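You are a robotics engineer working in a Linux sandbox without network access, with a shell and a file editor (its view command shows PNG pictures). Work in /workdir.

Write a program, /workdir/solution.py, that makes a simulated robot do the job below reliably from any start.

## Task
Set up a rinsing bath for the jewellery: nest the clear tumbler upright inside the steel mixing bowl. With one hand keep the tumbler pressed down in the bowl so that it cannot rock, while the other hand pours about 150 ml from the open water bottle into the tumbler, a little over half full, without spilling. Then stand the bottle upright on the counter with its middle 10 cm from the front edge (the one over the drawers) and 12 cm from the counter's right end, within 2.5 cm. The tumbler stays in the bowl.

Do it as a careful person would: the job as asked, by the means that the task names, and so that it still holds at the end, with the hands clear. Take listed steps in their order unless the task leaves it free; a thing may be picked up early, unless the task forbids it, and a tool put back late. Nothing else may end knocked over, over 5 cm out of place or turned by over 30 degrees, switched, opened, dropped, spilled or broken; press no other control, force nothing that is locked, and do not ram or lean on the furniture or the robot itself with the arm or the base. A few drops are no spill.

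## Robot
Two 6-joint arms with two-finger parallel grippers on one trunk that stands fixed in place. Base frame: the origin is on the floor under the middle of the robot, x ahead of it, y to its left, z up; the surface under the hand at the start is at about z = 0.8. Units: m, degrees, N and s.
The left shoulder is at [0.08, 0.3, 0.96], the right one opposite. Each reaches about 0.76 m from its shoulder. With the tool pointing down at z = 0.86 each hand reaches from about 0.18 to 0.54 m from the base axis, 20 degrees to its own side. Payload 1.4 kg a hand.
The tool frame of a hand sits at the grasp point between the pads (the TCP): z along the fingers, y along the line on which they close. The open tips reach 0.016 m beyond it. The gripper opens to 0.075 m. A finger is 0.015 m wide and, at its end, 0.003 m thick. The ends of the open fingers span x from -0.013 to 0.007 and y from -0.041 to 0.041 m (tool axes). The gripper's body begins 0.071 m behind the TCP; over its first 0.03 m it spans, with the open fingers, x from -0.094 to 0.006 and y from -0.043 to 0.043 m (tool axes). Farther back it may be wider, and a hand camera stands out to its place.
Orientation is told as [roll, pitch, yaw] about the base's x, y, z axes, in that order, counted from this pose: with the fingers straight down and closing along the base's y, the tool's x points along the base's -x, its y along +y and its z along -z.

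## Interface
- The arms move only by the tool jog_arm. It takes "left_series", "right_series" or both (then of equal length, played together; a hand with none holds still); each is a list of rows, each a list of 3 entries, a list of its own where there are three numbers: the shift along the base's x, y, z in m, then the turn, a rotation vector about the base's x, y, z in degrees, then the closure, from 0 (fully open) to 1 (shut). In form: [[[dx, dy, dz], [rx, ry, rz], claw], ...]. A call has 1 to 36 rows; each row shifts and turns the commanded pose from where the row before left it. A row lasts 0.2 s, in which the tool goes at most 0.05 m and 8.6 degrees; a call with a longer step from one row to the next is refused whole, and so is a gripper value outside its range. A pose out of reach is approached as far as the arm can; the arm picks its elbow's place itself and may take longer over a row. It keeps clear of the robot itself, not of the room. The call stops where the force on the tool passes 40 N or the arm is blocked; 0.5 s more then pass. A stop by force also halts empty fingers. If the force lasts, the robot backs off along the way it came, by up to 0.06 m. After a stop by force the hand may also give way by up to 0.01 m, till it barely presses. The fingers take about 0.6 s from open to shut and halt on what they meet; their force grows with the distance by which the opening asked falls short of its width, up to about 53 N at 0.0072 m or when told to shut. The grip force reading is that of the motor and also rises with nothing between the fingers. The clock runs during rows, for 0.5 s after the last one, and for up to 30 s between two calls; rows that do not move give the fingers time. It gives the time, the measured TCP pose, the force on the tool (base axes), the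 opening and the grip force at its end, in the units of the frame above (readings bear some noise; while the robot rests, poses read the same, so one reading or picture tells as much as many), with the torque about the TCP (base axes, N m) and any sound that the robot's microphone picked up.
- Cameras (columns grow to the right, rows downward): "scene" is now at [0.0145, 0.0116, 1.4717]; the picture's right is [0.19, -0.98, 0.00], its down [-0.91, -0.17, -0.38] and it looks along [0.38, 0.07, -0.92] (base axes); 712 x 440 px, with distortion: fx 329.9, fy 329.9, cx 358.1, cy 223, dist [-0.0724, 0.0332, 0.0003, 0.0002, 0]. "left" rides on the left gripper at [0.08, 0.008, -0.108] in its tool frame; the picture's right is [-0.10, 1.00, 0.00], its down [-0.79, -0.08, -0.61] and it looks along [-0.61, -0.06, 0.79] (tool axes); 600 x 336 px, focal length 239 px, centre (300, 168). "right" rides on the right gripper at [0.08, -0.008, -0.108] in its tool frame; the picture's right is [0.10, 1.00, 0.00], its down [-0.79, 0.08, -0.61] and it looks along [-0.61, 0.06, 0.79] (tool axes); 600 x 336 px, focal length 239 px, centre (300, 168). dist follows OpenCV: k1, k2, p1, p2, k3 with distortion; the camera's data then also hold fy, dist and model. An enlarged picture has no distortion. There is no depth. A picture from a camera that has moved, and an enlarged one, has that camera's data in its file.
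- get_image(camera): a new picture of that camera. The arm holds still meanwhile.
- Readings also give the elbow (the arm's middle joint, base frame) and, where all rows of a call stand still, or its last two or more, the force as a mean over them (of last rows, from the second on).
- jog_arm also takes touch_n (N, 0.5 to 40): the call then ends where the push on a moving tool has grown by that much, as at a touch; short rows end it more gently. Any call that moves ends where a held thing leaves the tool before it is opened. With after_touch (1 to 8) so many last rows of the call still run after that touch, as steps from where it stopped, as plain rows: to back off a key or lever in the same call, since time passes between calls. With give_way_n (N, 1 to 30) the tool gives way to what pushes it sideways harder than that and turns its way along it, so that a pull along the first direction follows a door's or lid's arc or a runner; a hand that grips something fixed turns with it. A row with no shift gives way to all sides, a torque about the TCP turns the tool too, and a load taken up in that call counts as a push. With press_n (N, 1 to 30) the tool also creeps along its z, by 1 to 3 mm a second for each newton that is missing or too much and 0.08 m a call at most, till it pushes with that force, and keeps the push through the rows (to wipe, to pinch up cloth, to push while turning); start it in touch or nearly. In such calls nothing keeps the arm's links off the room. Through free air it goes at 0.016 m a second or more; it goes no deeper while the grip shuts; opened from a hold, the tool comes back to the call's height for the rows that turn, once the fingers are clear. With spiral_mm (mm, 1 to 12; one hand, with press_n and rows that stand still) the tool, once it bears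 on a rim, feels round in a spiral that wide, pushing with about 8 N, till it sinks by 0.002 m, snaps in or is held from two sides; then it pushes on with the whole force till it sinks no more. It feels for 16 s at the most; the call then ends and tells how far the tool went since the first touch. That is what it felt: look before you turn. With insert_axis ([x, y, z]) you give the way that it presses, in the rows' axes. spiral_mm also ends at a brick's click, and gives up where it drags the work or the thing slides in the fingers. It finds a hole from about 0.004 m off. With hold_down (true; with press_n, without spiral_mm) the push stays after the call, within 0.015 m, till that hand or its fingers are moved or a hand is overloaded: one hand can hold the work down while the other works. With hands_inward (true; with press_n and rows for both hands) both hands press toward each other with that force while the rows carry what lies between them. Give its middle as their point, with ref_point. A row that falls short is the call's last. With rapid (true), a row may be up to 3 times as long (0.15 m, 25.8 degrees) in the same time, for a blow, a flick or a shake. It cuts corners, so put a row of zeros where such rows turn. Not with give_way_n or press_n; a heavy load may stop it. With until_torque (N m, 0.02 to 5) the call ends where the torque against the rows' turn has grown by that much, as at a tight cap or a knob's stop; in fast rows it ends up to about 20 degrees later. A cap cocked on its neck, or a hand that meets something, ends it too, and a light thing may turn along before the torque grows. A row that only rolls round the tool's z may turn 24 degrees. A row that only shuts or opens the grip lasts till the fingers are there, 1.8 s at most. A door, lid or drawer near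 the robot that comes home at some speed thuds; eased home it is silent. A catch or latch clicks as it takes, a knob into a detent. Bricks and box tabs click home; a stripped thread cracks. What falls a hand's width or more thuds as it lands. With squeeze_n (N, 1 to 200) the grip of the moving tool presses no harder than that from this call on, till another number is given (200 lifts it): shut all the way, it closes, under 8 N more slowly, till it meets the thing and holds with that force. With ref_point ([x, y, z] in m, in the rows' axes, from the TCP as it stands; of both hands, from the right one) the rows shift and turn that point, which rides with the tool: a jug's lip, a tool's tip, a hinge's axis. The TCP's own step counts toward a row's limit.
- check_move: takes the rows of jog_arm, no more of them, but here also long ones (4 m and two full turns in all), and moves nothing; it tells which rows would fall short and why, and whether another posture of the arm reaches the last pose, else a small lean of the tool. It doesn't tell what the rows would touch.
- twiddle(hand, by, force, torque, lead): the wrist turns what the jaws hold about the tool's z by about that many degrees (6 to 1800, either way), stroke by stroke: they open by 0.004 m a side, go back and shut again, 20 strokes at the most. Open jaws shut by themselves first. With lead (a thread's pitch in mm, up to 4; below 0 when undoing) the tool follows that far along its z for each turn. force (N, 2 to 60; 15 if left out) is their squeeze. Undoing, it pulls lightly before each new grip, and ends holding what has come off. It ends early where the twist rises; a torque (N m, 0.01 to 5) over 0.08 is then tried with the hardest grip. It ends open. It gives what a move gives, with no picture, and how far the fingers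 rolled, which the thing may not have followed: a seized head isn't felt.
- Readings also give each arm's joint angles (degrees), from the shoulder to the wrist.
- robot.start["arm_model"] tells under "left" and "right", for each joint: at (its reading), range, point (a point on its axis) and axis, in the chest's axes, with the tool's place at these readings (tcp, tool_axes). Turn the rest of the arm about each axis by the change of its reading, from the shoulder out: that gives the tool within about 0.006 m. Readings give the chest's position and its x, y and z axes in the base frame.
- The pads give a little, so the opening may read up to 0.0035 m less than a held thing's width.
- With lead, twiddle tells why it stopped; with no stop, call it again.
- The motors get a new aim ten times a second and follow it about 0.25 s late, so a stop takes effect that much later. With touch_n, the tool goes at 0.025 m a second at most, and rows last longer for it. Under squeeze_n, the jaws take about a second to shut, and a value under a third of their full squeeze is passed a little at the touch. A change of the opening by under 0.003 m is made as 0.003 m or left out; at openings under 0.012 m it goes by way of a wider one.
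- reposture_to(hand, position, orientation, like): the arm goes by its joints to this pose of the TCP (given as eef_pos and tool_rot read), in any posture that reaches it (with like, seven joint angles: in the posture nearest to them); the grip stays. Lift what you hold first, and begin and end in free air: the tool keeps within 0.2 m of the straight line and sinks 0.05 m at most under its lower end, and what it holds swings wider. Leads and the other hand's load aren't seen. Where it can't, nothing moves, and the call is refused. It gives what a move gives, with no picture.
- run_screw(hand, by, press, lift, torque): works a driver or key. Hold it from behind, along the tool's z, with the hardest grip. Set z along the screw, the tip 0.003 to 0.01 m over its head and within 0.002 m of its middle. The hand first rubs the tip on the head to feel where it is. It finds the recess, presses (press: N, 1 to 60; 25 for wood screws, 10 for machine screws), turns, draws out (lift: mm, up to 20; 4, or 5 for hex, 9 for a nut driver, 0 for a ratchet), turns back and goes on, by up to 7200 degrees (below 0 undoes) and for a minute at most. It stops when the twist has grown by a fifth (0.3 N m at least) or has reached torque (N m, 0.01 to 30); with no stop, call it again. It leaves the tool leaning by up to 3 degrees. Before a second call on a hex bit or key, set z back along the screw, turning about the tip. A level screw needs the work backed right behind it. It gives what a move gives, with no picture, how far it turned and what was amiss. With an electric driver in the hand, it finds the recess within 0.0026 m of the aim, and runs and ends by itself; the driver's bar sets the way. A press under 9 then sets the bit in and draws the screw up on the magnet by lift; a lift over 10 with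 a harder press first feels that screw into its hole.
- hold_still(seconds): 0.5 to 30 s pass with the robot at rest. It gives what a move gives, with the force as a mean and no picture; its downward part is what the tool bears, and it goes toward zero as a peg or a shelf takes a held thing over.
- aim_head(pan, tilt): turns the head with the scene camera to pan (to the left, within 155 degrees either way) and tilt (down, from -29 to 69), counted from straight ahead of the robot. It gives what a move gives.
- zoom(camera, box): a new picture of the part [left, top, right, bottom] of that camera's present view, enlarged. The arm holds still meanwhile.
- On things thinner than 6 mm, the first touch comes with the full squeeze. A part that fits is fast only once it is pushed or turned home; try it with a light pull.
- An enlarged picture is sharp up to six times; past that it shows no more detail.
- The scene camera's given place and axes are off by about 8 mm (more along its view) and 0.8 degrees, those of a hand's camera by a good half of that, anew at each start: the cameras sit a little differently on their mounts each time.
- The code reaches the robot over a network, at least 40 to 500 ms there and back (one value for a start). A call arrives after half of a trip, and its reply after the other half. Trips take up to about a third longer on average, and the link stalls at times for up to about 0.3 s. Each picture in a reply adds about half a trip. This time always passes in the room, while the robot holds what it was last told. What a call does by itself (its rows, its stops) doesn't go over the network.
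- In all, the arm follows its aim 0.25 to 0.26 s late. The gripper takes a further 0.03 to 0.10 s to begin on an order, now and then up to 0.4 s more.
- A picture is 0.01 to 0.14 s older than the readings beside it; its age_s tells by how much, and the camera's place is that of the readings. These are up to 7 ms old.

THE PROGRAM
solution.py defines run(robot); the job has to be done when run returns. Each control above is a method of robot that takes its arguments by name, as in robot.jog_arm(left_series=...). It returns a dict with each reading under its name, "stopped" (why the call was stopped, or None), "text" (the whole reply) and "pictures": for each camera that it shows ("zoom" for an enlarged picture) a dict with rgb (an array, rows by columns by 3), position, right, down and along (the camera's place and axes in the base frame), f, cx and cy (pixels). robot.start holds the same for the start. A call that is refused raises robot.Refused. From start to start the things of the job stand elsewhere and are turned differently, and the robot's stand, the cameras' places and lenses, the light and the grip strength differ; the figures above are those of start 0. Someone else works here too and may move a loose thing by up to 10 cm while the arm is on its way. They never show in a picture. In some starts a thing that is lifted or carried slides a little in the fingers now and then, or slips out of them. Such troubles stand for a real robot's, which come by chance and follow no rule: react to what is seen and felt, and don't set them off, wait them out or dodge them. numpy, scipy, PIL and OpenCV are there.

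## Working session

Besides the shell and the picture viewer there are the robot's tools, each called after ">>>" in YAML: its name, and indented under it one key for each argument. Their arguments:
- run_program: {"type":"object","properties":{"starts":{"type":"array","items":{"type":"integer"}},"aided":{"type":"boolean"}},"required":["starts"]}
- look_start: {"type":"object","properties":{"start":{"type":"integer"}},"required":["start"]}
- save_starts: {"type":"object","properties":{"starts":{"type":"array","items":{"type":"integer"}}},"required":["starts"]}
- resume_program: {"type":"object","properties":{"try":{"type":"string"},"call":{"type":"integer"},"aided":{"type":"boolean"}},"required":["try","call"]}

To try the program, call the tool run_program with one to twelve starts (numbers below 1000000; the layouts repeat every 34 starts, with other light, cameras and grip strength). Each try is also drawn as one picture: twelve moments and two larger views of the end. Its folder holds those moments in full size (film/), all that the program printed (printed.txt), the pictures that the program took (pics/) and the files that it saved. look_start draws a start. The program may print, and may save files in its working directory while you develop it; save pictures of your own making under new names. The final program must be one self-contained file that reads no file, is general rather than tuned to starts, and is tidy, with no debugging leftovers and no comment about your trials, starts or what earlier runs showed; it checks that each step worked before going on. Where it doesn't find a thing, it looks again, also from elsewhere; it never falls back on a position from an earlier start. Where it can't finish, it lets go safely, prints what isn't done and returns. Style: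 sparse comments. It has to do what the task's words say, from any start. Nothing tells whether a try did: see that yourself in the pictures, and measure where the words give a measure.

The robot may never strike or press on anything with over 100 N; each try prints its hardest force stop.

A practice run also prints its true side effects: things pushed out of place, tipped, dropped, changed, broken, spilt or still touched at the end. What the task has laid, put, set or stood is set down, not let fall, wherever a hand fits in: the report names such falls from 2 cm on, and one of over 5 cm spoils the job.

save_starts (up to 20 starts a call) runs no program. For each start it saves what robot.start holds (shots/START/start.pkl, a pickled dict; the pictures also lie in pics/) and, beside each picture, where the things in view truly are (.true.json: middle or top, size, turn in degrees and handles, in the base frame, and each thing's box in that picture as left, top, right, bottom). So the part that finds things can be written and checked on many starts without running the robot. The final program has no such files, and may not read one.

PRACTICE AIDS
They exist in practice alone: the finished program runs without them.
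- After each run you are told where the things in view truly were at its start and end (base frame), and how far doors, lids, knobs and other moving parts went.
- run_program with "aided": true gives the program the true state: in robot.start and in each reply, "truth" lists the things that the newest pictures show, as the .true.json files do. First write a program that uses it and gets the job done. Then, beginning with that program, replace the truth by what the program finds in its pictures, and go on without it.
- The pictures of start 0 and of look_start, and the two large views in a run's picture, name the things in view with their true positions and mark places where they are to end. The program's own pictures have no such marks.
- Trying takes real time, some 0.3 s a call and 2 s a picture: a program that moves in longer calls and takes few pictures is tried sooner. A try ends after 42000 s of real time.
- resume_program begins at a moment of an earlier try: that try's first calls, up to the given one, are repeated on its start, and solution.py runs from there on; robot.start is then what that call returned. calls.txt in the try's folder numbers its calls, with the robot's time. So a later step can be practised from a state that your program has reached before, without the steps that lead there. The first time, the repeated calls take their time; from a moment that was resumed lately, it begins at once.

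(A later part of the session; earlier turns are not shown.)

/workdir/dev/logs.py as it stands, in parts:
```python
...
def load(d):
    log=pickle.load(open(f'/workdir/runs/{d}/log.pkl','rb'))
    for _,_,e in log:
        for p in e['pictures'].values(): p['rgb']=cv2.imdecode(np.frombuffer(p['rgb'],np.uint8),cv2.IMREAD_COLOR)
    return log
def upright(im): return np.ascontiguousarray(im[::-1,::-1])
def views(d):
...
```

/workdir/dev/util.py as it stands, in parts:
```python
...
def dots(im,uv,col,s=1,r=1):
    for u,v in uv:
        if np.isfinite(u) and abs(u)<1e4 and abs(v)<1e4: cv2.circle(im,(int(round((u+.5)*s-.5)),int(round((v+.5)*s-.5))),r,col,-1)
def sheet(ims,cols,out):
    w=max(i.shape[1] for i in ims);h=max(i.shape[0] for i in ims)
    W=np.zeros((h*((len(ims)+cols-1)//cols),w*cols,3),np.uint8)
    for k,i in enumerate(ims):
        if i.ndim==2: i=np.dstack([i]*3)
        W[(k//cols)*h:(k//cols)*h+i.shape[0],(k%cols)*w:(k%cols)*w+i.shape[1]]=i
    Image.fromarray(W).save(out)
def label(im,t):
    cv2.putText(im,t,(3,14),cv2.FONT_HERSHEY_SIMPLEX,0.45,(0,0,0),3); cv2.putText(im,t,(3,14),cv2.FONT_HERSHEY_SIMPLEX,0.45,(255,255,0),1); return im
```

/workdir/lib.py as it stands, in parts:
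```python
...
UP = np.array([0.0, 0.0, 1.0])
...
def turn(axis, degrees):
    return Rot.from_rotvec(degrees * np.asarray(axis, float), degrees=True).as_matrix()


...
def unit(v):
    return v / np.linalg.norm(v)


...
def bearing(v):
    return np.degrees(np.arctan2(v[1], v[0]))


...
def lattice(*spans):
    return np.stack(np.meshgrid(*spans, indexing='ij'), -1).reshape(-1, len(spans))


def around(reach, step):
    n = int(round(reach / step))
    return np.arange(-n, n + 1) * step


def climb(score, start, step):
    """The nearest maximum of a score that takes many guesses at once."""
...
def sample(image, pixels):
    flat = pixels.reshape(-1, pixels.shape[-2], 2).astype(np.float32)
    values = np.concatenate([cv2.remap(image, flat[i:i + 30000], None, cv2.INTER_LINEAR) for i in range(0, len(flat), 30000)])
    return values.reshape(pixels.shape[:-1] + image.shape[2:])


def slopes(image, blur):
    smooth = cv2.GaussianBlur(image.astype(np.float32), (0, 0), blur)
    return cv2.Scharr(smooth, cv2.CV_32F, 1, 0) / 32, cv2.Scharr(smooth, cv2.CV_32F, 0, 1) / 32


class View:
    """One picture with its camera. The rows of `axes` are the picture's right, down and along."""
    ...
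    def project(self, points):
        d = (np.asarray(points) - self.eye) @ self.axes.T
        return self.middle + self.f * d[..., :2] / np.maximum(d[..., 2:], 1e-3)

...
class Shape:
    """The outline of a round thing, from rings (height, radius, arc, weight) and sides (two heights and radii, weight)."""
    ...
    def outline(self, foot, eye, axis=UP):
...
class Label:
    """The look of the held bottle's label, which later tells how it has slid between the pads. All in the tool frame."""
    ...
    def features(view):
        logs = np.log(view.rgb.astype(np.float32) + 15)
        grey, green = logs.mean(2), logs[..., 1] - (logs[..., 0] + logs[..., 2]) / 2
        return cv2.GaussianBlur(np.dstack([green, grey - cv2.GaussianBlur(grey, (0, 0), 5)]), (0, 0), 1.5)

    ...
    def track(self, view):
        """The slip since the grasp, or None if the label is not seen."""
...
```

View /workdir/view/a.png

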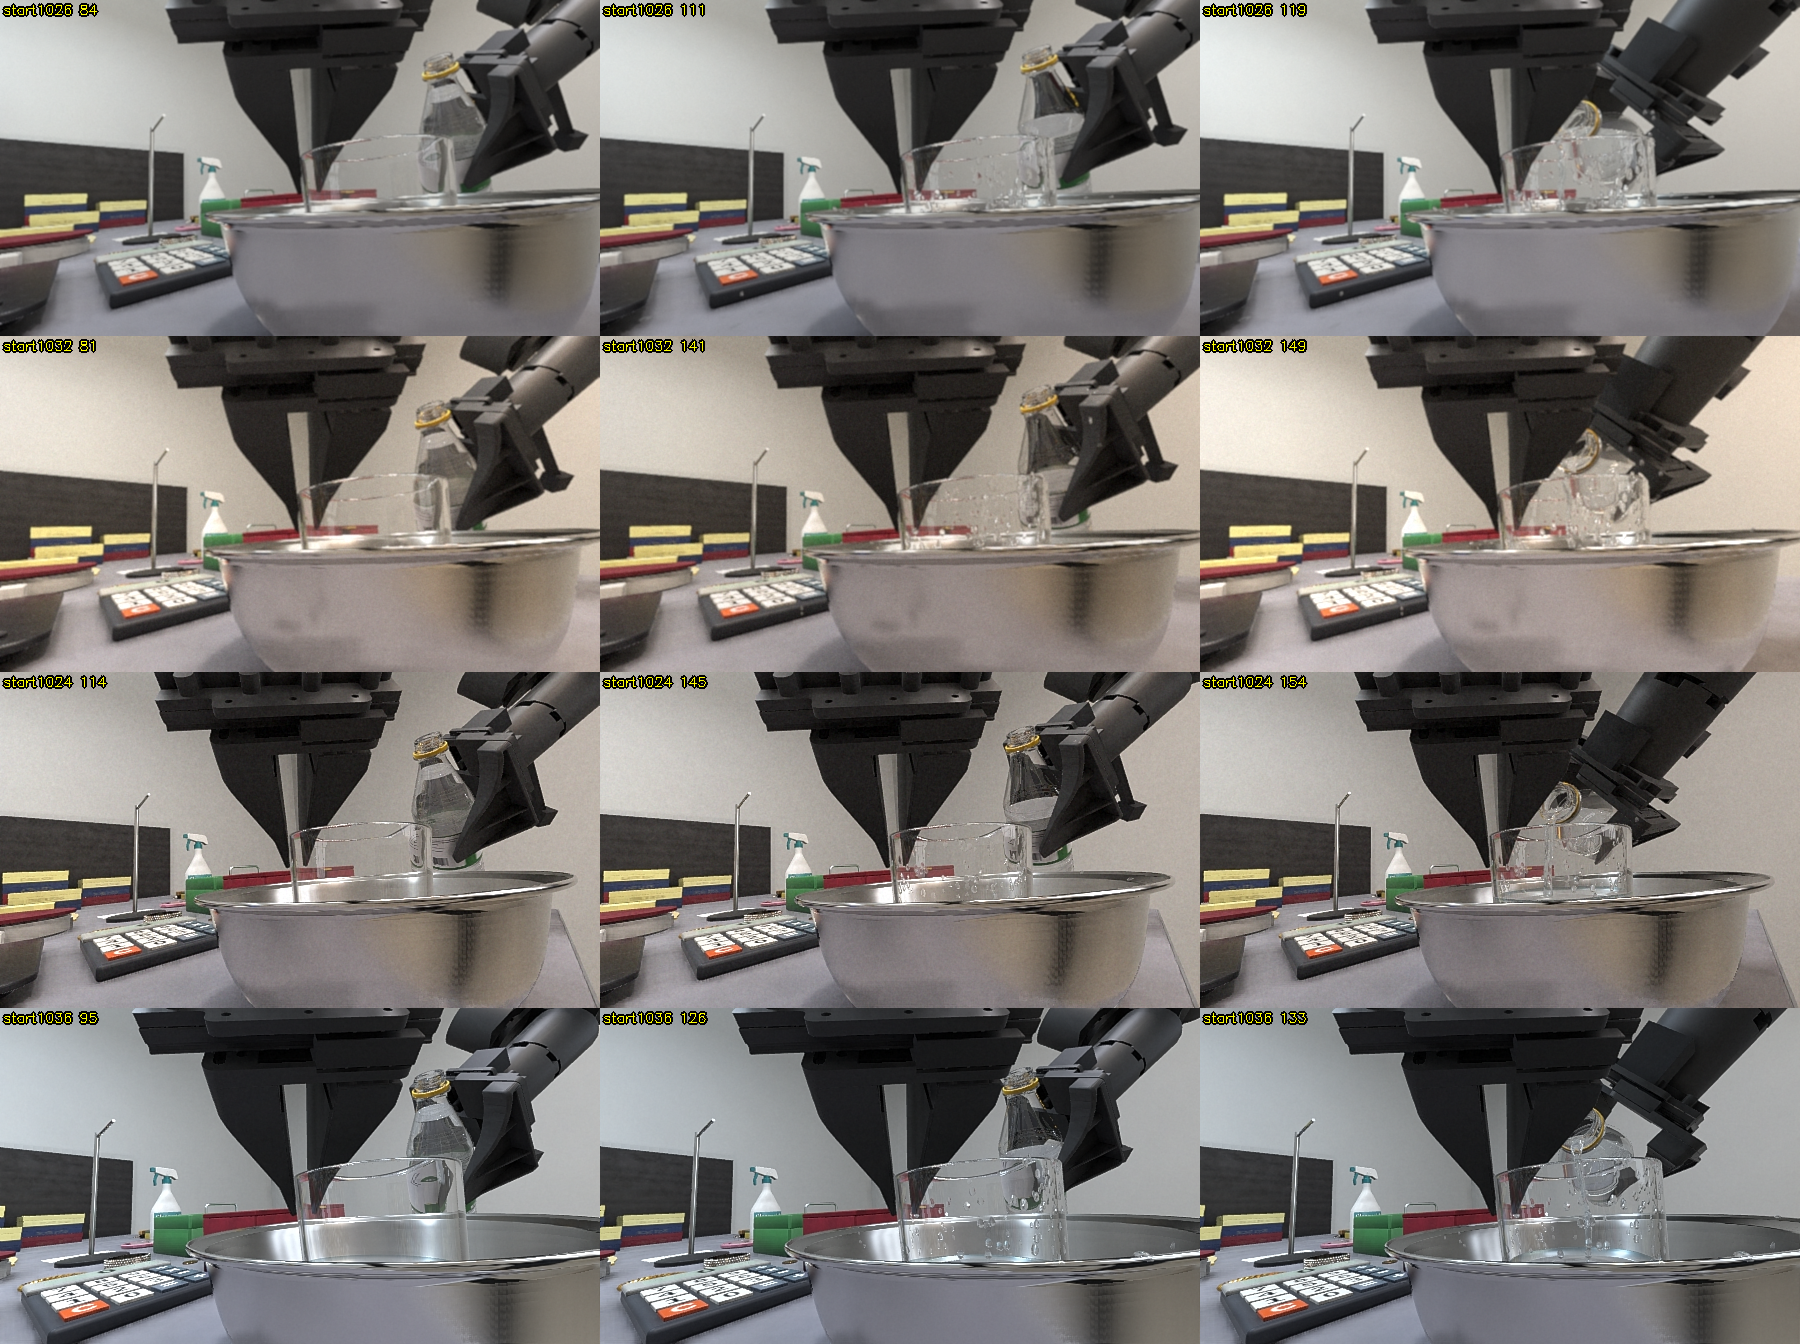

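```bash
cd /workdir; cat > dev/lab6.py <<'E'
import sys; sys.path[:0]=['/workdir/dev']
from logs import *; from lib import *
from scipy.optimize import minimize
def grasps(d):
    "own views of the right hand while it holds the bottle, grouped by grasp"
    V,log=views(d); G=[]; cur=None
    for n in sorted(V):
        v=V[n]
        if v.side!='right': continue
        if v.width<0.07:
            v.world=v.pose; v.eye,v.axes=v.mount,v.lens
            if cur is None:
                p,R=v.pose; az=bearing(R[:,2]); middle=np.zeros(3)
                cur=[Label(v,middle-0.08*R.T@UP,R.T@turn(UP,az)),v]; G.append(cur)
            else: cur.append(v)
        else: cur=None
    return G
def six(L,v,x0):
    F=L.features(v); c=L.foot+.08*L.frame[:,2]
    def sc(x):
        R=turn(L.frame@np.array([x[5],0,0])+np.array([0,x[2],0]),1)@turn(L.frame[:,2],x[3])
        P=(L.points-c)@R.T+c+(x[0]*L.frame[:,2]+x[1]*L.frame[:,0]+x[4]*L.frame[:,1])/1000
        val=sample(F,v.project(P[None])); val-=val.mean(1,keepdims=True); val/=np.linalg.norm(val,axis=1,keepdims=True)+1e-6
        return (val*L.pattern).sum(1).mean()
    best=None
    for sp in (-12,-6,0,6,12):
      for st in (np.r_[x0,sp,0,0],np.r_[x0[0]-x0[1]*.6,0,0,sp,0,0]):
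        r=minimize(lambda x:-sc(x),st,method='Powell',options=dict(xtol=.05,ftol=1e-4))
        if best is None or r.fun<best.fun: best=r
    return best.x,-best.fun
if __name__=='__main__':
  for d in sys.argv[1:]:
    print(d)
    for g in grasps(d):
        L=g[0]; print(' grasp',g[1].n)
        for v in g[2:]:
            s=L.track(v); 
            if s is None: print('  ',v.n,None); continue
            x0=s*[1000,1000,1]; x,k=six(L,v,x0); t=v.truth.get('water bottle',{}).get('tilt')
            print('  ',v.n,np.round(x0,1),'->',np.round(x,1),round(k,2),'w',v.width,'tilt',round(np.degrees(np.arccos((v.world[1]@L.frame[:,2])[2])),1),t)
E
python dev/lab6.py 015_start1024 015_start1032 014_start24 > /tmp/a.txt & python dev/lab6.py 015_start1033 014_start30 015_start1026 > /tmp/b.txt; wait; cat /tmp/a.txt /tmp/b.txt
```

```text
015_start1024
 grasp 75
 grasp 93
   99 [ 0.1  0.  -0.5] -> [-0.  -0.3 -0.4  0.3  0.2 -0. ] 0.98 w 0.0609 tilt 0.2 None
   120 [-0.6 -1.   0. ] -> [-0.7 -1.1 -0.   0.6  0.3  0. ] 0.94 w 0.0609 tilt 60.5 None
   122 [-1.5 -2.1  1. ] -> [-1.4 -2.   0.8  2.5  0.2  0.3] 0.92 w 0.0609 tilt 72.7 None
   126 [-1.6 -2.4  1.2] -> [-1.5 -2.3  1.   2.6  0.2  0.1] 0.86 w 0.0609 tilt 80.5 None
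   129 [-2.6 -3.2 -0.5] -> [-0.8 -1.4 -2.9  3.   0.5 -0.6] 0.96 w 0.0605 tilt 1.6 None
   148 [-5.7 -7.5  2. ] -> [-2.4 -4.2 -2.2  7.2  0.8 -1. ] 0.93 w 0.0598 tilt 60.9 None
   151 [-3.4 -5.5 -1.5] -> [-0.3 -2.7 -5.6  7.5  0.6 -0.7] 0.89 w 0.0598 tilt 75.5 None
   156 [-4.4 -6.8 -0.2] -> [-4.4 -6.7 -0.2  3.6  0.1 -0.3] 0.8 w 0.0598 tilt 86.5 None
   159 [-4.7 -6.2  0.8] -> [-1.3 -3.  -3.7  7.3  1.1 -1. ] 0.94 w 0.0598 tilt 2.0 None
   173 [-5.2 -8.9  0.5] -> [ 0.1 -4.1 -6.8 13.4  1.5 -1. ] 0.91 w 0.0588 tilt 4.3 None
   177 [-5.6 -9.5  1. ] -> [-1.1 -5.2 -5.  12.   1.  -1.1] 0.95 w 0.0588 tilt 1.2 None
 grasp 197
   199 [ 0.3  0.2 -0.5] -> [ 0.4  0.3 -0.6  0.3  0.1 -0. ] 0.98 w 0.0595 tilt 1.3 None
   201 [ 0.3  0.1 -0.5] -> [ 0.3  0.2 -0.5  0.2  0.  -0. ] 0.99 w 0.0595 tilt 0.3 None
015_start1032
 grasp 60
   66 [-0.1 -0.2 -1. ] -> [ 0.1 -0.1 -1.2  0.3  0.2 -0.1] 0.97 w 0.0612 tilt 0.2 None
   87 [-1.1 -0.8 -2.5] -> [-1.  -0.8 -2.8  5.2  0.7 -0.3] 0.87 w 0.0601 tilt 60.9 None
   89 [-2.6 -2.6 -0.8] -> [-1.2 -1.2 -2.4  9.8  1.2 -0.4] 0.87 w 0.0601 tilt 73.7 None
   94 [-2.7 -2.9 -0.5] -> [-0.6 -0.7 -3.5  9.8  0.9 -0.5] 0.84 w 0.0601 tilt 80.6 None
   97 [-2.5 -2.5 -0.8] -> [ 0.4  0.3 -4.6  9.5  1.2 -0.6] 0.92 w 0.0601 tilt 1.8 None
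   115 [-5.4 -5.1  1.2] -> [-0.2  0.1 -5.5 13.7  1.3 -0.2] 0.87 w 0.0598 tilt 60.6 None
   118 [-3.6 -3.8 -1. ] -> [ 0.3 -0.  -6.3 14.6  1.5 -0.1] 0.87 w 0.0598 tilt 75.0 None
   122 [-4.1 -4.1 -0.2] -> [-1.9 -1.8 -3.2 12.8  0.9 -0.4] 0.79 w 0.0598 tilt 82.7 None
   125 [-3.6 -3.3 -0.8] -> [-2.1 -1.8 -2.7 12.9  1.4 -0.8] 0.87 w 0.0598 tilt 3.8 None
   144 [-6.4 -3.2 -4.8] -> [-3.8 -1.  -8.7 15.   1.1  0.2] 0.88 w 0.0598 tilt 61.0 None
   147 [-5.7 -2.6 -5.8] -> [ -2.   -0.2 -12.1  18.2   1.9   0.2] 0.85 w 0.0598 tilt 79.8 None
   151 [-6.7 -3.5 -4.2] -> [-3.9 -1.  -8.6 15.8  1.  -0.3] 0.84 w 0.0598 tilt 88.2 None
   154 [-6.5 -3.3 -4.2] -> [-4.6 -1.7 -7.4 15.   1.1 -0.2] 0.87 w 0.0598 tilt 4.8 None
   167 [-5.6 -2.1 -5.8] -> [ -2.6  -0.3 -10.9  17.8   2.1   0.5] 0.86 w 0.0598 tilt 4.8 None
   171 [-11.9  -1.1  -8.2] -> [-10.6  -0.4 -10.7  16.2   1.3  -0.1] 0.83 w 0.0598 tilt 5.7 None
014_start24
 grasp 66
   71 [-0.4 -0.5  0.2] -> [ 0.  -0.2 -0.3  0.1  0.2  0. ] 0.98 w 0.0619 tilt 0.9 0
   95 [-3.5 -2.1  1. ] -> [-2.  -0.6 -0.8 -3.8 -0.  -0.1] 0.94 w 0.0616 tilt 62.1 62
   98 [-4.  -2.7  1.2] -> [-2.1 -0.7 -0.8 -3.9 -0.1 -0.1] 0.92 w 0.0616 tilt 74.4 75
   102 [-4.1 -3.1  1.5] -> [-1.7 -0.6 -1.2 -3.9  0.1 -0.1] 0.89 w 0.0616 tilt 82.6 83
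   105 [-3.5 -2.1  1.2] -> [-2.1 -0.6 -0.5 -3.8 -0.1 -0.1] 0.96 w 0.0616 tilt 0.5 0
   118 [-5.7 -5.   2.5] -> [-2.3 -1.3 -1.6 -7.5  0.  -0.3] 0.94 w 0.0608 tilt 2.0 4
   124 [-5.6 -4.9  2.2] -> [-2.6 -1.5 -1.3 -7.7 -0.2 -0.2] 0.94 w 0.0608 tilt 0.9 2
   127 [-6.2 -5.4  3. ] -> [-3.  -1.7 -0.9 -8.1 -0.3  0.1] 0.94 w 0.0608 tilt 1.6 2
   129 [-5.4 -4.9  4.2] -> [-2.4 -1.4  1.  -8.9 -0.4  0.5] 0.94 w 0.0608 tilt 2.1 0
015_start1033
 grasp 57
   63 [-28.2 -26.6  14.5] -> [-28.2 -26.6  14.4  -0.9   0.1   0.1] 0.85 w 0.0581 tilt 0.5 None
   64 [-28.2 -26.8  14.5] -> [-28.3 -26.8  14.6  -1.    0.    0.1] 0.85 w 0.0581 tilt 0.3 None
   68 [-28.2 -27.   14.5] -> [-28.2 -26.9  14.4  -1.1  -0.1  -0.1] 0.83 w 0.0581 tilt 13.4 None
 grasp 88
   93 [-0.1 -0.4 -1.2] -> [-0.1 -0.3 -1.1  0.1  0.1 -0.1] 0.94 w 0.0616 tilt 0.7 None
   111 [-3.2 -2.6  0.8] -> [-0.5  0.4 -2.6  9.4  1.1 -0.4] 0.9 w 0.0605 tilt 60.0 None
   114 [-4.6 -4.4  2.2] -> [-1.2 -0.4 -1.8  8.9  0.8  0.1] 0.91 w 0.0604 tilt 71.6 None
   118 [-3.7 -3.4  1.2] -> [-1.1 -0.3 -2.1  8.6  0.6  0.2] 0.88 w 0.0604 tilt 79.2 None
   121 [-3.4 -1.6 -0.2] -> [-1.1  1.  -3.  12.1  0.8 -0.2] 0.89 w 0.0598 tilt 1.2 None
   142 [-16.5  -2.3  -3.5] -> [-14.8  -0.4  -6.2  13.2   0.6   0.6] 0.84 w 0.0598 tilt 58.9 None
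   145 [-17.2  -0.9  -7. ] -> [-15.6   0.8  -9.7  13.2   0.6   0.9] 0.81 w 0.0598 tilt 76.7 None
   150 [-16.9  -1.2  -7.8] -> [-15.6   0.5  -9.6  13.1   0.5   0.7] 0.8 w 0.0598 tilt 87.6 None
   153 [-16.6   0.5  -7.2] -> [-15.8   1.7  -8.5  13.2   0.5   0.5] 0.86 w 0.0598 tilt 6.8 None
   154 [-16.7   0.5  -7. ] -> [-15.8   1.7  -8.5  13.3   0.5   0.5] 0.86 w 0.0598 tilt 6.6 None
   158 [-16.5   0.5  -8. ] -> [-16.3   1.3  -8.1  12.5   0.1   0.3] 0.87 w 0.0598 tilt 6.9 None
 grasp 178
   183 [ 0.3  0.2 -0.2] -> [ 0.3  0.2 -0.3 -0.   0.1 -0.2] 0.92 w 0.0598 tilt 0.4 None
   196 [-2.   0.2 -1. ] -> [-2.   0.3 -1.   0.4  0.2 -0.2] 0.91 w 0.0598 tilt 4.7 None
   200 [-4.6  0.  -1.2] -> [-4.6 -0.  -1.2 -0.1 -0.2 -0. ] 0.96 w 0.0598 tilt 1.5 None
014_start30
 grasp 106
   111 [-0.6  1.8 -6.2] -> [-3.2 -0.7 -2.3  6.3  0.2 -0.5] 0.94 w 0.0598 tilt 0.3 2
   134 [-20.1  16.4  -7.8] -> [-18.1   4.1 -10.8   5.6  -0.7  -0.7] 0.84 w 0.0598 tilt 62.9 57
   136 [-18.   5. -11.] -> [-18.2   4.6 -10.9   7.5   0.2  -0.4] 0.86 w 0.0598 tilt 6.6 3
   141 [-25.7  18.   -9. ] -> [-25.8  18.1  -8.8  -0.4   0.1  -1.1] 0.78 w 0.0598 tilt 11.5 1
   143 [-25.6  17.9  -9.2] -> [-25.7  18.   -9.1  -0.5   0.1  -1.2] 0.79 w 0.0598 tilt 12.3 2
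   145 [-25.9  18.   -8.5] -> [-26.   17.8  -8.2  -0.5   0.1  -1.4] 0.79 w 0.0598 tilt 12.9 2
 grasp 160
   165 [-26.9 -12.1   2. ] -> [-25.6 -10.9  -0.8  -2.    0.6  -0. ] 0.84 w 0.059 tilt 0.7 1
   166 [-26.9 -12.1   2. ] -> [-25.7 -11.   -0.7  -2.1   0.6   0. ] 0.84 w 0.059 tilt 0.9 1
   172 [-28.2 -12.   -3.5] -> [-28.1 -11.6  -3.6  -2.7   0.6  -0.6] 0.83 w 0.0587 tilt 1.1 4
   174 [-28.5 -12.   -3. ] -> [-28.2 -11.5  -3.5  -2.6   0.6  -0.7] 0.83 w 0.0587 tilt 3.0 0
   176 [-28.5 -12.1  -2.5] -> [-28.2 -11.7  -3.2  -3.    0.4  -0.6] 0.83 w 0.0587 tilt 3.7 1
 grasp 195
   200 [ 0.   0.  -0.2] -> [ 0.2  0.2 -0.6 -0.2  0.1  0.1] 0.95 w 0.0601 tilt 0.4 0
   221 [ 0.1  0.1 -0.5] -> [ 0.4  0.3 -1.  -0.5  0.   0.1] 0.95 w 0.0601 tilt 59.8 60
   223 [ 0.8  0.5 -1.5] -> [-0.3 -0.5 -0.1 -0.  -0.3  0.1] 0.92 w 0.0601 tilt 72.8 73
   227 [ 0.5  0.5 -1.2] -> [ 0.5  0.5 -1.2 -0.6 -0.2 -0.2] 0.88 w 0.0601 tilt 81.0 81
   230 [-0.2  0.   0. ] -> [-0.1  0.1 -0.2  0.   0.1  0.1] 0.95 w 0.0598 tilt 2.2 1
   248 [ 0.6  1.3 -3. ] -> [-1.2 -0.7 -0.4  1.9 -0.2  0.2] 0.94 w 0.0598 tilt 59.7 59
   251 [ 1.6  1.6 -4.8] -> [-0.8 -0.8 -1.1  1.4 -0.5  0. ] 0.9 w 0.0598 tilt 76.5 75
   255 [ 1.5  1.5 -4.5] -> [-0.6 -0.6 -1.4  1.4 -0.4 -0. ] 0.85 w 0.0598 tilt 84.5 83
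   258 [-1.4  2.9 -7.2] -> [-3.6  0.4 -3.8  5.1  0.5 -0.5] 0.91 w 0.0594 tilt 4.0 1
   272 [-9.4  2.  -8. ] -> [-10.6   0.6  -5.8   6.    0.9  -0. ] 0.85 w 0.0594 tilt 3.4 3
   277 [-9.2  2.4 -7.8] -> [-9.9  1.5 -6.7  3.7  0.4  0.2] 0.87 w 0.0594 tilt 7.7 3
   279 [-9.1  2.4 -8. ] -> [-10.    1.4  -6.5   3.6   0.2   0.2] 0.87 w 0.0594 tilt 8.1 3
   281 [-9.1  2.4 -8.2] -> [-10.2   1.4  -6.2   3.7   0.3   0.1] 0.88 w 0.0594 tilt 7.4 3
015_start1026
 grasp 59
   67 [ 0.6  0.5 -2.2] -> [-0.1 -0.3 -1.4  0.4 -0.1 -0.3] 0.93 w 0.0606 tilt 0.6 None
   87 [ 0.5  0.  -2. ] -> [ 0.5  0.  -2.   0.9  0.4 -0.4] 0.94 w 0.0607 tilt 59.5 None
   89 [ 0.9  0.2 -2.5] -> [ 0.5 -0.2 -2.1  1.1  0.2 -0.3] 0.92 w 0.0607 tilt 71.7 None
   93 [ 0.8  0.1 -2.5] -> [ 0.2 -0.5 -1.7  0.7  0.  -0.4] 0.87 w 0.0606 tilt 79.2 None
   96 [ 0.  -0.1 -1.5] -> [ 0.1 -0.1 -1.7  0.6  0.2 -0.4] 0.93 w 0.0606 tilt 1.2 None
   114 [ 0.6  0.1 -2. ] -> [ 0.2 -0.3 -1.5  1.3  0.2 -0.3] 0.94 w 0.0606 tilt 59.6 None
   116 [ 0.9  0.2 -2.8] -> [ 0.4 -0.3 -2.2  0.9  0.2 -0.5] 0.89 w 0.0606 tilt 74.0 None
   121 [-0.1  0.1 -2.2] -> [-0.6 -0.3 -1.5  0.5 -0.  -0.4] 0.85 w 0.0606 tilt 83.3 None
   124 [ 0.4 -0.1 -1.8] -> [ 0.1 -0.5 -1.5  1.2  0.2 -0.4] 0.93 w 0.0606 tilt 2.4 None
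   137 [ 1.   0.5 -2.5] -> [ 0.3 -0.2 -1.7  1.1  0.1 -0.5] 0.92 w 0.0606 tilt 3.7 None
   142 [ 0.4  0.1 -1.8] -> [-0.2 -0.5 -1.1  1.7  0.2 -0.6] 0.97 w 0.0606 tilt 2.6 None
```

```bash
cd /workdir; cat > dev/labcache.py <<'E'
import sys; sys.path[:0]=['/workdir/dev']
from lab6 import *
import glob,os
for d in sys.argv[1:]:
    out=[]
    for g in grasps(d):
        L=g[0]
        out.append(dict(run=d,foot=L.foot,frame=L.frame,views=[dict(n=v.n,rgb=v.rgb,eye=v.eye,axes=v.axes,f=v.f,middle=v.middle,width=v.width,R=v.world[1],true=v.truth.get('water bottle',{}).get('tilt')) for v in g[1:]]))
    pickle.dump(out,open(f'/tmp/lab_{d}.pkl','wb'))
E
python dev/labcache.py 015_start1024 015_start1032 014_start24 015_start1023 015_start1029 015_start1031 014_start2 015_start1027 & python dev/labcache.py 015_start1033 014_start30 015_start1026 015_start1028 015_start1030 015_start1036 014_start15 014_start31; wait
python - <<'E'
import sys; sys.path[:0]=['/workdir/dev']
from logs import *
ims=[]
for d,ns in (('015_start1032',(60,147,151,154)),('015_start1024',(93,151,156,173)),('015_start1033',(88,145,63)),('015_start1029',(65,))):
    for g in pickle.load(open(f'/tmp/lab_{d}.pkl','rb')):
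        for v in g['views']:
            if v['n'] in ns: ims.append(label(cv2.resize(upright(v['rgb'])[40:336,180:420],None,fx=1.6,fy=1.6,interpolation=cv2.INTER_CUBIC),f"{d[9:]} {v['n']}"))
sheet(ims,4,'view/a.png')
E
```

```text
(no output)
```

View /workdir/view/a.png

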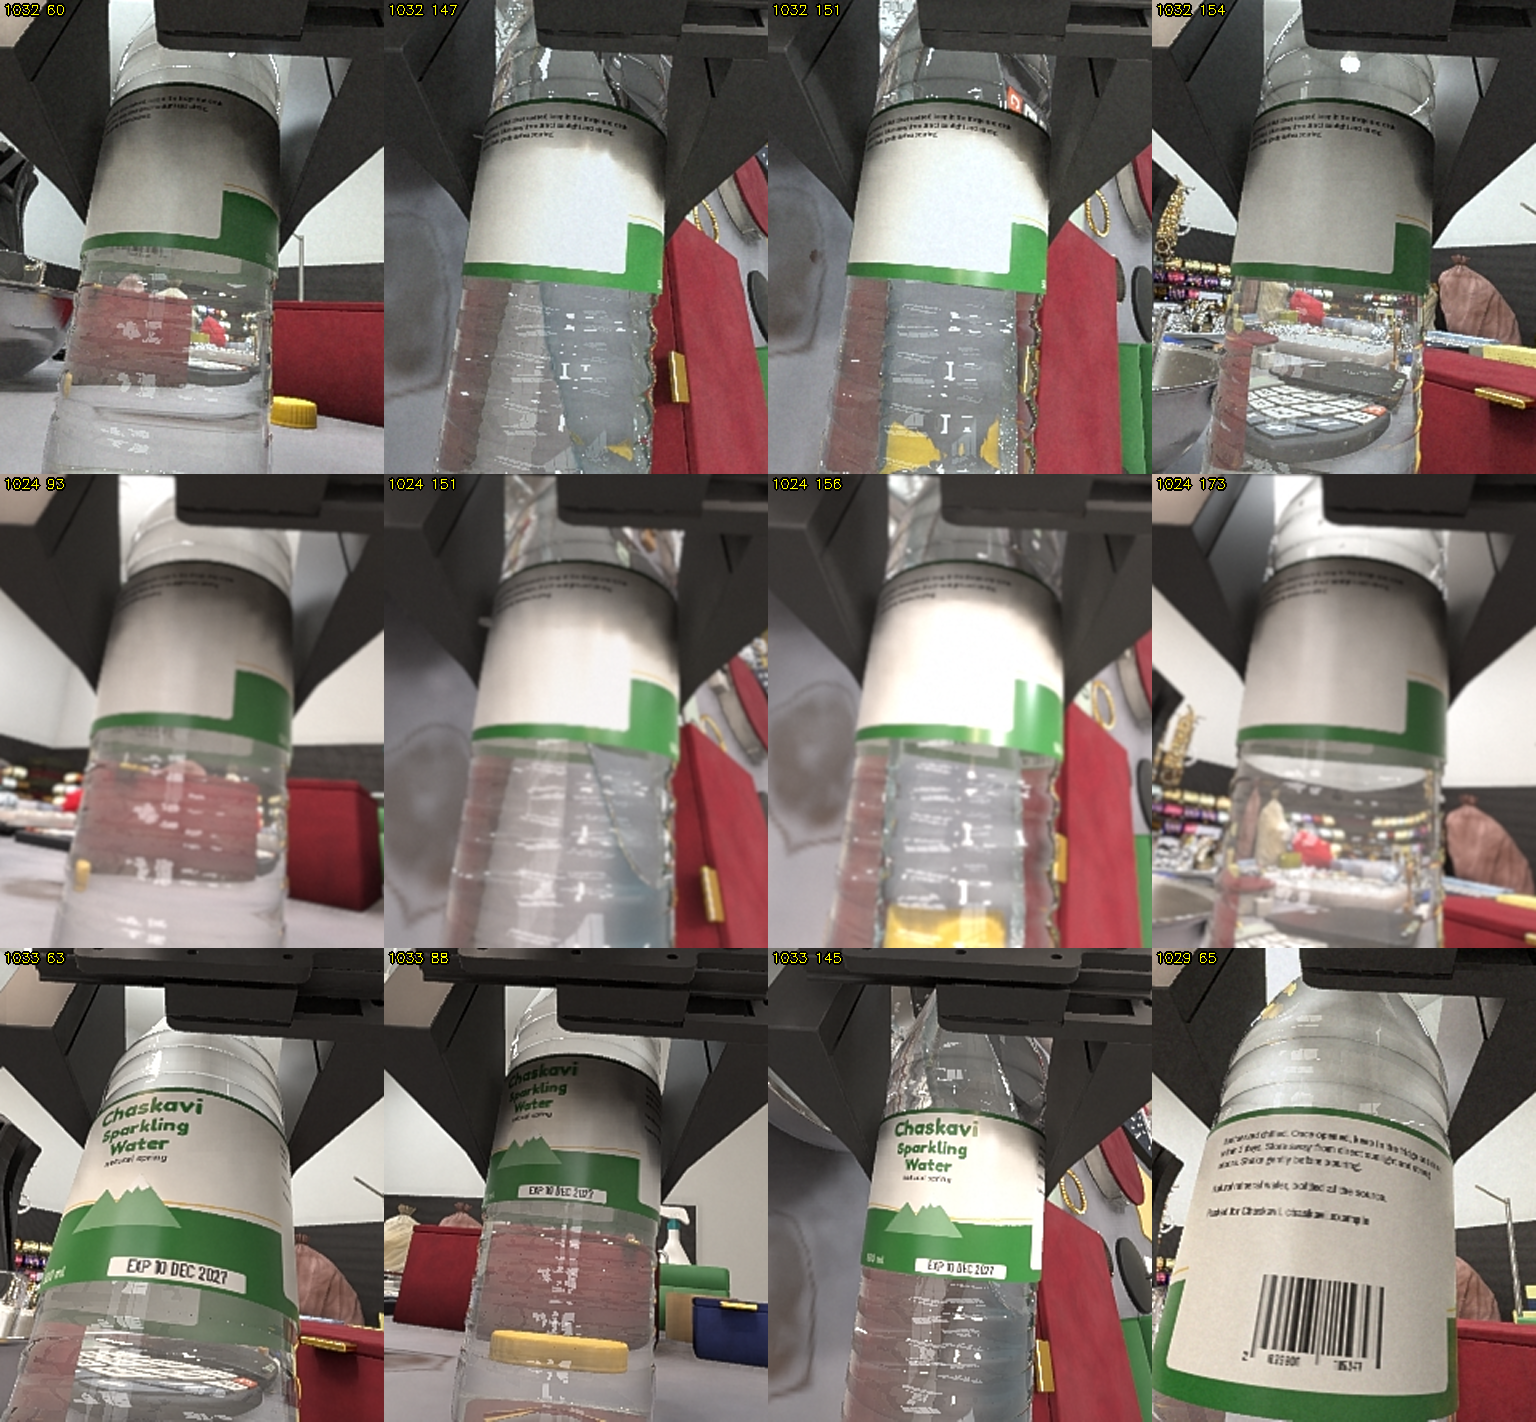

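```bash
cd /workdir; cat > dev/lab7.py <<'E'
import sys,glob,time; sys.path[:0]=['/workdir/dev']
from logs import *; from lib import *
def mk(d):
    v=View.__new__(View); v.rgb=d['rgb']; v.eye=d['eye']; v.axes=d['axes']; v.f=d['f']; v.middle=d['middle']; v.grey=cv2.cvtColor(v.rgb,cv2.COLOR_RGB2GRAY); v.free=np.ones(v.grey.shape,np.float32); v.maps={}; v.n=d['n']; v.d=d; return v
FL=Shape([],[(0.058,0.032,0.072,0.032,1)])
def edges(view):
    logs=np.log(view.rgb.astype(np.float32)+15); gx,gy=slopes(logs,0.8)
    return np.sqrt((gx**2).sum(2))
class L2:
    def __init__(s,view,foot,frame,W=0.3,arc=44,blur=1.2):
        s.foot,s.frame,s.W,s.blur=foot,frame,W,blur
        s.E=edges(view)
        g=lattice([0],around(.005,.0005),[0],[0],around(.003,.0005))
        s.off,k=climb(lambda x:s.flank(view,s.E,x*[0,1,0,0,1])-((x[:,1]/.02)**2),g[np.argmax(s.flank(view,s.E,g))],[0,.0003,0,0,.0003])
        s.foot=s.foot+s.off[1]*frame[:,0]+s.off[4]*frame[:,1]; s.k=k
        axis=frame[:,2]; toward=unit(np.cross(np.cross(axis,view.eye-s.foot),axis))
        s.local=np.array([(h*axis+0.032*turn(axis,a)@toward)@frame for h in np.arange(.055,.109,.001) for a in range(-arc,arc+1,3)])
        s.pattern=s.unroll(view,s.features(view),np.zeros((1,5)))[0]
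    def features(s,view):
        logs=np.log(view.rgb.astype(np.float32)+15); grey,green=logs.mean(2),logs[...,1]-(logs[...,0]+logs[...,2])/2
        return cv2.GaussianBlur(np.dstack([green,grey-cv2.GaussianBlur(grey,(0,0),3*s.blur)]),(0,0),s.blur)
    def poses(s,x):
        T=Rot.from_rotvec(x[:,2:3]*[0,1,0],degrees=True).as_matrix()
        return x[:,[1,4,0]]@s.frame.T+T@s.foot, T@s.frame
    def flank(s,view,E,x):
        feet,frames=s.poses(x); P,_=FL.outline(feet,view.eye,frames[:,:,2])
        return np.tanh(sample(E,view.project(P))/0.4).mean(-1)
    def unroll(s,view,F,x):
        feet,frames=s.poses(x); frames=frames@Rot.from_rotvec(x[:,3:4]*UP,degrees=True).as_matrix()
        val=sample(F,view.project(feet[:,None]+s.local@frames.transpose(0,2,1))); val-=val.mean(1,keepdims=True)
        return val/(np.linalg.norm(val,axis=1,keepdims=True)+1e-6)
    def track(s,view,x0):
        F,E=s.features(view),edges(view)
        from scipy.optimize import minimize
        like=lambda x:(s.unroll(view,F,x)*s.pattern).sum(1).mean(1)
        sc=lambda x:like(x)+s.W*s.flank(view,E,x)
        g=x0+lattice(around(.005,.001),around(.005,.001),around(8,2),around(18,3),[0])
        g=g[np.argsort(-np.concatenate([sc(g[i:i+1000]) for i in range(0,len(g),1000)]))[:3]]
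        u=np.array([.001,.001,1,2,.001])
        fits=[minimize(lambda y:-sc((y*u)[None])[0],x/u,method='Nelder-Mead',options=dict(initial_simplex=x/u+np.r_[np.zeros((1,5)),.6*np.eye(5)],xatol=.03,fatol=1e-5)) for x in g]
        r=min(fits,key=lambda r:r.fun); x=r.x*u
        return x,like(x[None])[0],s.flank(view,E,x[None])[0]
if __name__=='__main__':
  for d in sys.argv[1:]:
    for g in pickle.load(open(f'/tmp/lab_{d}.pkl','rb')):
        vs=[mk(v) for v in g['views']]
        if len(vs)<5: continue
        old=Label(vs[0],g['foot'],g['frame']); X=[old.track(v) for v in vs[1:]]
        print(d,vs[0].n,'n   ',' '.join(f'{v.n:5d}' for v in vs[1:]))
        print('   old rot      ',' '.join(f'{x[2]:5.1f}' for x in X))
        for W in (0,.3):
            L=L2(vs[0],g['foot'],g['frame'],W); R=[L.track(v,np.r_[x,0,0]) for v,x in zip(vs[1:],X)]
            print(f'   W{W:.1f} rot     ',' '.join(f'{r[0][2]:5.1f}' for r in R), np.round(L.off[[1,4]]*1000,1))
        print('        depth   ',' '.join(f'{r[0][1]*1000:5.1f}' for r in R))
        print('        spin    ',' '.join(f'{r[0][3]:5.1f}' for r in R))
        print('        like    ',' '.join(f'{r[1]:5.2f}' for r in R))
E
python dev/lab7.py 015_start1024 015_start1032 014_start24 015_start1026 > /tmp/a.txt & python dev/lab7.py 015_start1033 014_start30 015_start1029 > /tmp/b.txt; wait; cat /tmp/a.txt /tmp/b.txt
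```

```text
015_start1024 93 n       99   120   122   126   129   148   151   156   159   173   177
   old rot        -0.5   0.0   1.0   1.2  -0.5   2.0  -1.5  -0.2   0.8   0.5   1.0
   W0.0 rot        0.8   0.0   1.1   3.3  -0.5  -0.2  -3.5  -0.4  -2.5  -6.4  -4.3 [-0.6  0.2]
   W0.3 rot       -0.5   0.6   0.6   0.4  -2.3  -2.3  -2.7  -2.7  -3.4  -3.4  -4.8 [-0.6  0.2]
        depth     -0.1  -1.5  -1.3  -1.5  -1.7  -3.7  -4.2  -4.6  -2.9  -5.6  -5.0
        spin      -0.0  -0.1   1.5   1.7   2.5   6.1   5.5   5.4   6.3  11.0  11.9
        like      0.98  0.95  0.93  0.87  0.96  0.93  0.91  0.82  0.94  0.93  0.96
015_start1032 60 n       66    87    89    94    97   115   118   122   125   144   147   151   154   167   171
   old rot        -1.0  -2.5  -0.8  -0.5  -0.8   1.2  -1.0  -0.2  -0.8  -4.8  -5.8  -4.2  -4.2  -5.8  -8.2
   W0.0 rot       -1.1  -3.3  -1.8  -0.7  -3.0  -2.3  -3.3  -1.4  -4.9  -6.7  -8.9  -7.7  -7.0  -7.9  -9.8 [-0.4  0.2]
   W0.3 rot       -1.6  -1.2  -1.4  -1.7  -1.9  -1.5  -2.1  -2.3  -1.9  -7.0  -7.5  -7.0  -8.0  -7.6  -8.7 [-0.4  0.2]
        depth      0.1  -2.0  -2.0  -1.9  -1.6  -2.6  -2.7  -2.5  -2.3  -1.6  -1.3  -1.1  -1.1  -1.2  -0.7
        spin       0.5   7.2   7.7   7.7   7.6  10.7  10.8  10.7  10.8  12.4  12.6  12.9  13.6  13.3  13.6
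        like      0.98  0.92  0.92  0.88  0.94  0.91  0.92  0.84  0.91  0.92  0.91  0.88  0.90  0.89  0.90
014_start24 66 n       71    95    98   102   105   118   124   127   129
   old rot         0.2   1.0   1.2   1.5   1.2   2.5   2.2   3.0   4.2
   W0.0 rot       -0.3  -0.6  -0.7  -1.0  -0.6  -1.2  -1.2  -1.2   1.4 [ 0.2 -0.5]
   W0.3 rot       -0.1  -0.6  -0.6  -0.3  -0.5  -0.6  -1.2  -0.8   1.8 [ 0.2 -0.5]
        depth     -0.3  -0.7  -0.8  -1.5  -0.7  -2.3  -1.7  -1.9  -2.4
        spin       0.2  -3.4  -3.5  -3.7  -3.5  -7.5  -7.5  -7.8  -8.3
        like      0.98  0.96  0.94  0.91  0.98  0.97  0.97  0.97  0.97
015_start1026 59 n       67    87    89    93    96   114   116   121   124   137   142
   old rot        -2.2  -2.0  -2.5  -2.5  -1.5  -2.0  -2.8  -2.2  -1.8  -2.5  -1.8
   W0.0 rot       -2.0  -2.4  -2.2  -2.1  -1.7  -2.1  -2.2  -2.1  -2.0  -2.1  -1.5 [2.5 0.3]
   W0.3 rot       -2.4  -2.6  -2.7  -2.5  -2.5  -2.7  -2.9  -2.7  -2.5  -2.7  -0.1 [2.5 0.3]
        depth      0.3   0.1   0.1  -0.1   0.2   0.2  -0.0   0.1   0.1   0.2  -1.4
        spin       0.7   0.7   0.9   0.6   1.1   0.8   0.9   0.8   1.0   1.0   0.5
        like      0.93  0.95  0.92  0.87  0.93  0.96  0.90  0.85  0.93  0.92  0.97
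015_start1033 88 n       93   111   114   118   121   142   145   150   153   154   158
   old rot        -1.2   0.8   2.2   1.2  -0.2  -3.5  -7.0  -7.8  -7.2  -7.0  -8.0
   W0.0 rot       -1.3  -1.4  -1.3  -1.6  -1.8  -4.9  -8.1  -7.8  -7.2  -7.2  -7.5 [1.4 0.4]
   W0.3 rot       -1.4  -1.7  -1.6  -1.8  -2.5  -5.9  -9.1  -8.6  -6.8  -6.8  -7.5 [1.4 0.4]
        depth     -0.0   0.1   0.0  -0.2   0.4   0.4   1.5   1.7   1.8   1.8   1.5
        spin      -0.1   7.2   7.6   7.6  11.2  11.9  12.0  12.1  12.1  12.0  12.2
        like      0.94  0.92  0.93  0.91  0.90  0.89  0.87  0.85  0.89  0.89  0.91
014_start30 106 n      111   134   136   141   143   145
   old rot        -6.2  -7.8 -11.0  -9.0  -9.2  -8.5
   W0.0 rot       -2.4  -7.9 -10.9  -9.9  -9.5  -9.2 [-1.9  0.2]
   W0.3 rot       -5.3  -3.3 -11.0  -6.8  -7.9  -7.5 [-1.9  0.2]
        depth      0.9  13.2   4.3  15.1  14.5  14.3
        spin       3.1   2.3   7.0   2.6   2.3   2.2
        like      0.93  0.76  0.92  0.74  0.74  0.73
014_start30 160 n      165   166   172   174   176
   old rot         2.0   2.0  -3.5  -3.0  -2.5
   W0.0 rot       -0.5  -0.5  -4.5  -4.2  -3.9 [ 1.2 -0.2]
   W0.3 rot       -1.9   1.4  -4.8  -4.0  -3.1 [ 1.2 -0.2]
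        depth    -11.5 -11.8 -11.6 -11.6 -11.9
        spin      -0.9  -2.1  -2.5  -2.7  -2.5
        like      0.88  0.89  0.88  0.88  0.89
014_start30 195 n      200   221   223   227   230   248   251   255   258   272   277   279   281
   old rot        -0.2  -0.5  -1.5  -1.2   0.0  -3.0  -4.8  -4.5  -7.2  -8.0  -7.8  -8.0  -8.2
   W0.0 rot       -0.5  -0.2   0.1   0.7  -0.6  -1.4  -0.9  -0.2  -3.1  -4.8  -6.1  -5.8  -5.9 [ 2.5 -0.2]
   W0.3 rot       -0.1  -1.4  -1.4  -0.3  -1.4  -1.8  -4.4  -2.0  -7.4  -8.5  -7.6  -5.8  -6.4 [ 2.5 -0.2]
        depth     -0.1   0.6   0.6   0.2   0.7   0.5   1.9   0.6   2.7   2.5   1.8   1.7   1.7
        spin       1.2   0.1   0.3   0.1   0.2   1.9   2.5   1.9   3.8   3.4   3.4   3.2   3.1
        like      0.95  0.94  0.88  0.85  0.95  0.93  0.86  0.81  0.86  0.82  0.88  0.88  0.88
015_start1029 98 n      103   130   133   137   140   159   161   165
   old rot        -0.5  -4.5  -5.2  -7.2  -6.5 -11.0 -10.5 -13.0
   W0.0 rot       -0.6  -1.8  -1.5  -4.6  -4.3  -9.3  -8.9 -11.0 [1.2 0.5]
   W0.3 rot       -1.6  -1.9  -2.6  -5.2  -5.6 -10.6 -10.4 -12.2 [1.2 0.5]
        depth      0.6  -1.6  -1.0   0.9   1.2   3.0   3.1   4.1
        spin       0.0   5.6   5.0   5.5   6.0   5.2   6.0   5.6
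        like      0.94  0.92  0.92  0.92  0.91  0.90  0.88  0.90
015_start1029 206 n      209   231   233   237   240   259   262   266   269   282   287
   old rot        -1.0  -2.0  -2.0  -2.0  -1.5  -4.2  -5.0  -3.8  -4.0  -4.0  -4.5
   W0.0 rot       -1.2  -2.0  -2.0  -2.0  -1.7  -2.1  -2.4  -1.8  -2.4  -2.6  -2.8 [0.1 0.4]
   W0.3 rot       -1.7  -1.3  -1.7  -1.5  -1.5  -1.6  -2.4  -2.1  -2.2  -3.5  -3.5 [0.1 0.4]
        depth      0.4  -0.2   0.1   0.1   0.3  -1.8  -1.4  -1.3  -1.3  -2.3  -2.6
        spin       0.2   0.2   0.1  -0.1   0.3   5.7   5.5   5.6   6.0   8.2   8.6
        like      0.95  0.94  0.95  0.94  0.94  0.93  0.94  0.91  0.92  0.90  0.95
```

```bash
cd /workdir; python - <<'E'
import sys; sys.path[:0]=['/workdir/dev']
from lab7 import *
ims=[]
for d,n0,ns in (('014_start30',195,(195,248,251,255,258)),('015_start1026',59,(59,67,116,137,142))):
    g=[g for g in pickle.load(open(f'/tmp/lab_{d}.pkl','rb')) if g['views'][0]['n']==n0][0]
    vs=[mk(v) for v in g['views']]; old=Label(vs[0],g['foot'],g['frame']); L=L2(vs[0],g['foot'],g['frame'],.3)
    for v in vs:
        if v.n in ns:
            x=np.zeros(5) if v.n==n0 else L.track(v,np.r_[old.track(v),0,0])[0]
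            feet,fr=L.poses(x[None]); P,_=FL.outline(feet,v.eye,fr[:,:,2])
            im=cv2.resize(v.rgb,None,fx=2.2,fy=2.2,interpolation=cv2.INTER_CUBIC); dots(im,v.project(P[0]),(255,0,255),2.2)
            c=int(v.project(P[0])[:,0].mean()*2.2); W=im.shape[1]
            ims.append(label(upright(im)[130:640,W-c-185:W-c+185].copy(),f'{v.n} {x[2]:.1f}'))
sheet(ims,5,'view/a.png')
E
```

```text
(no output)
```

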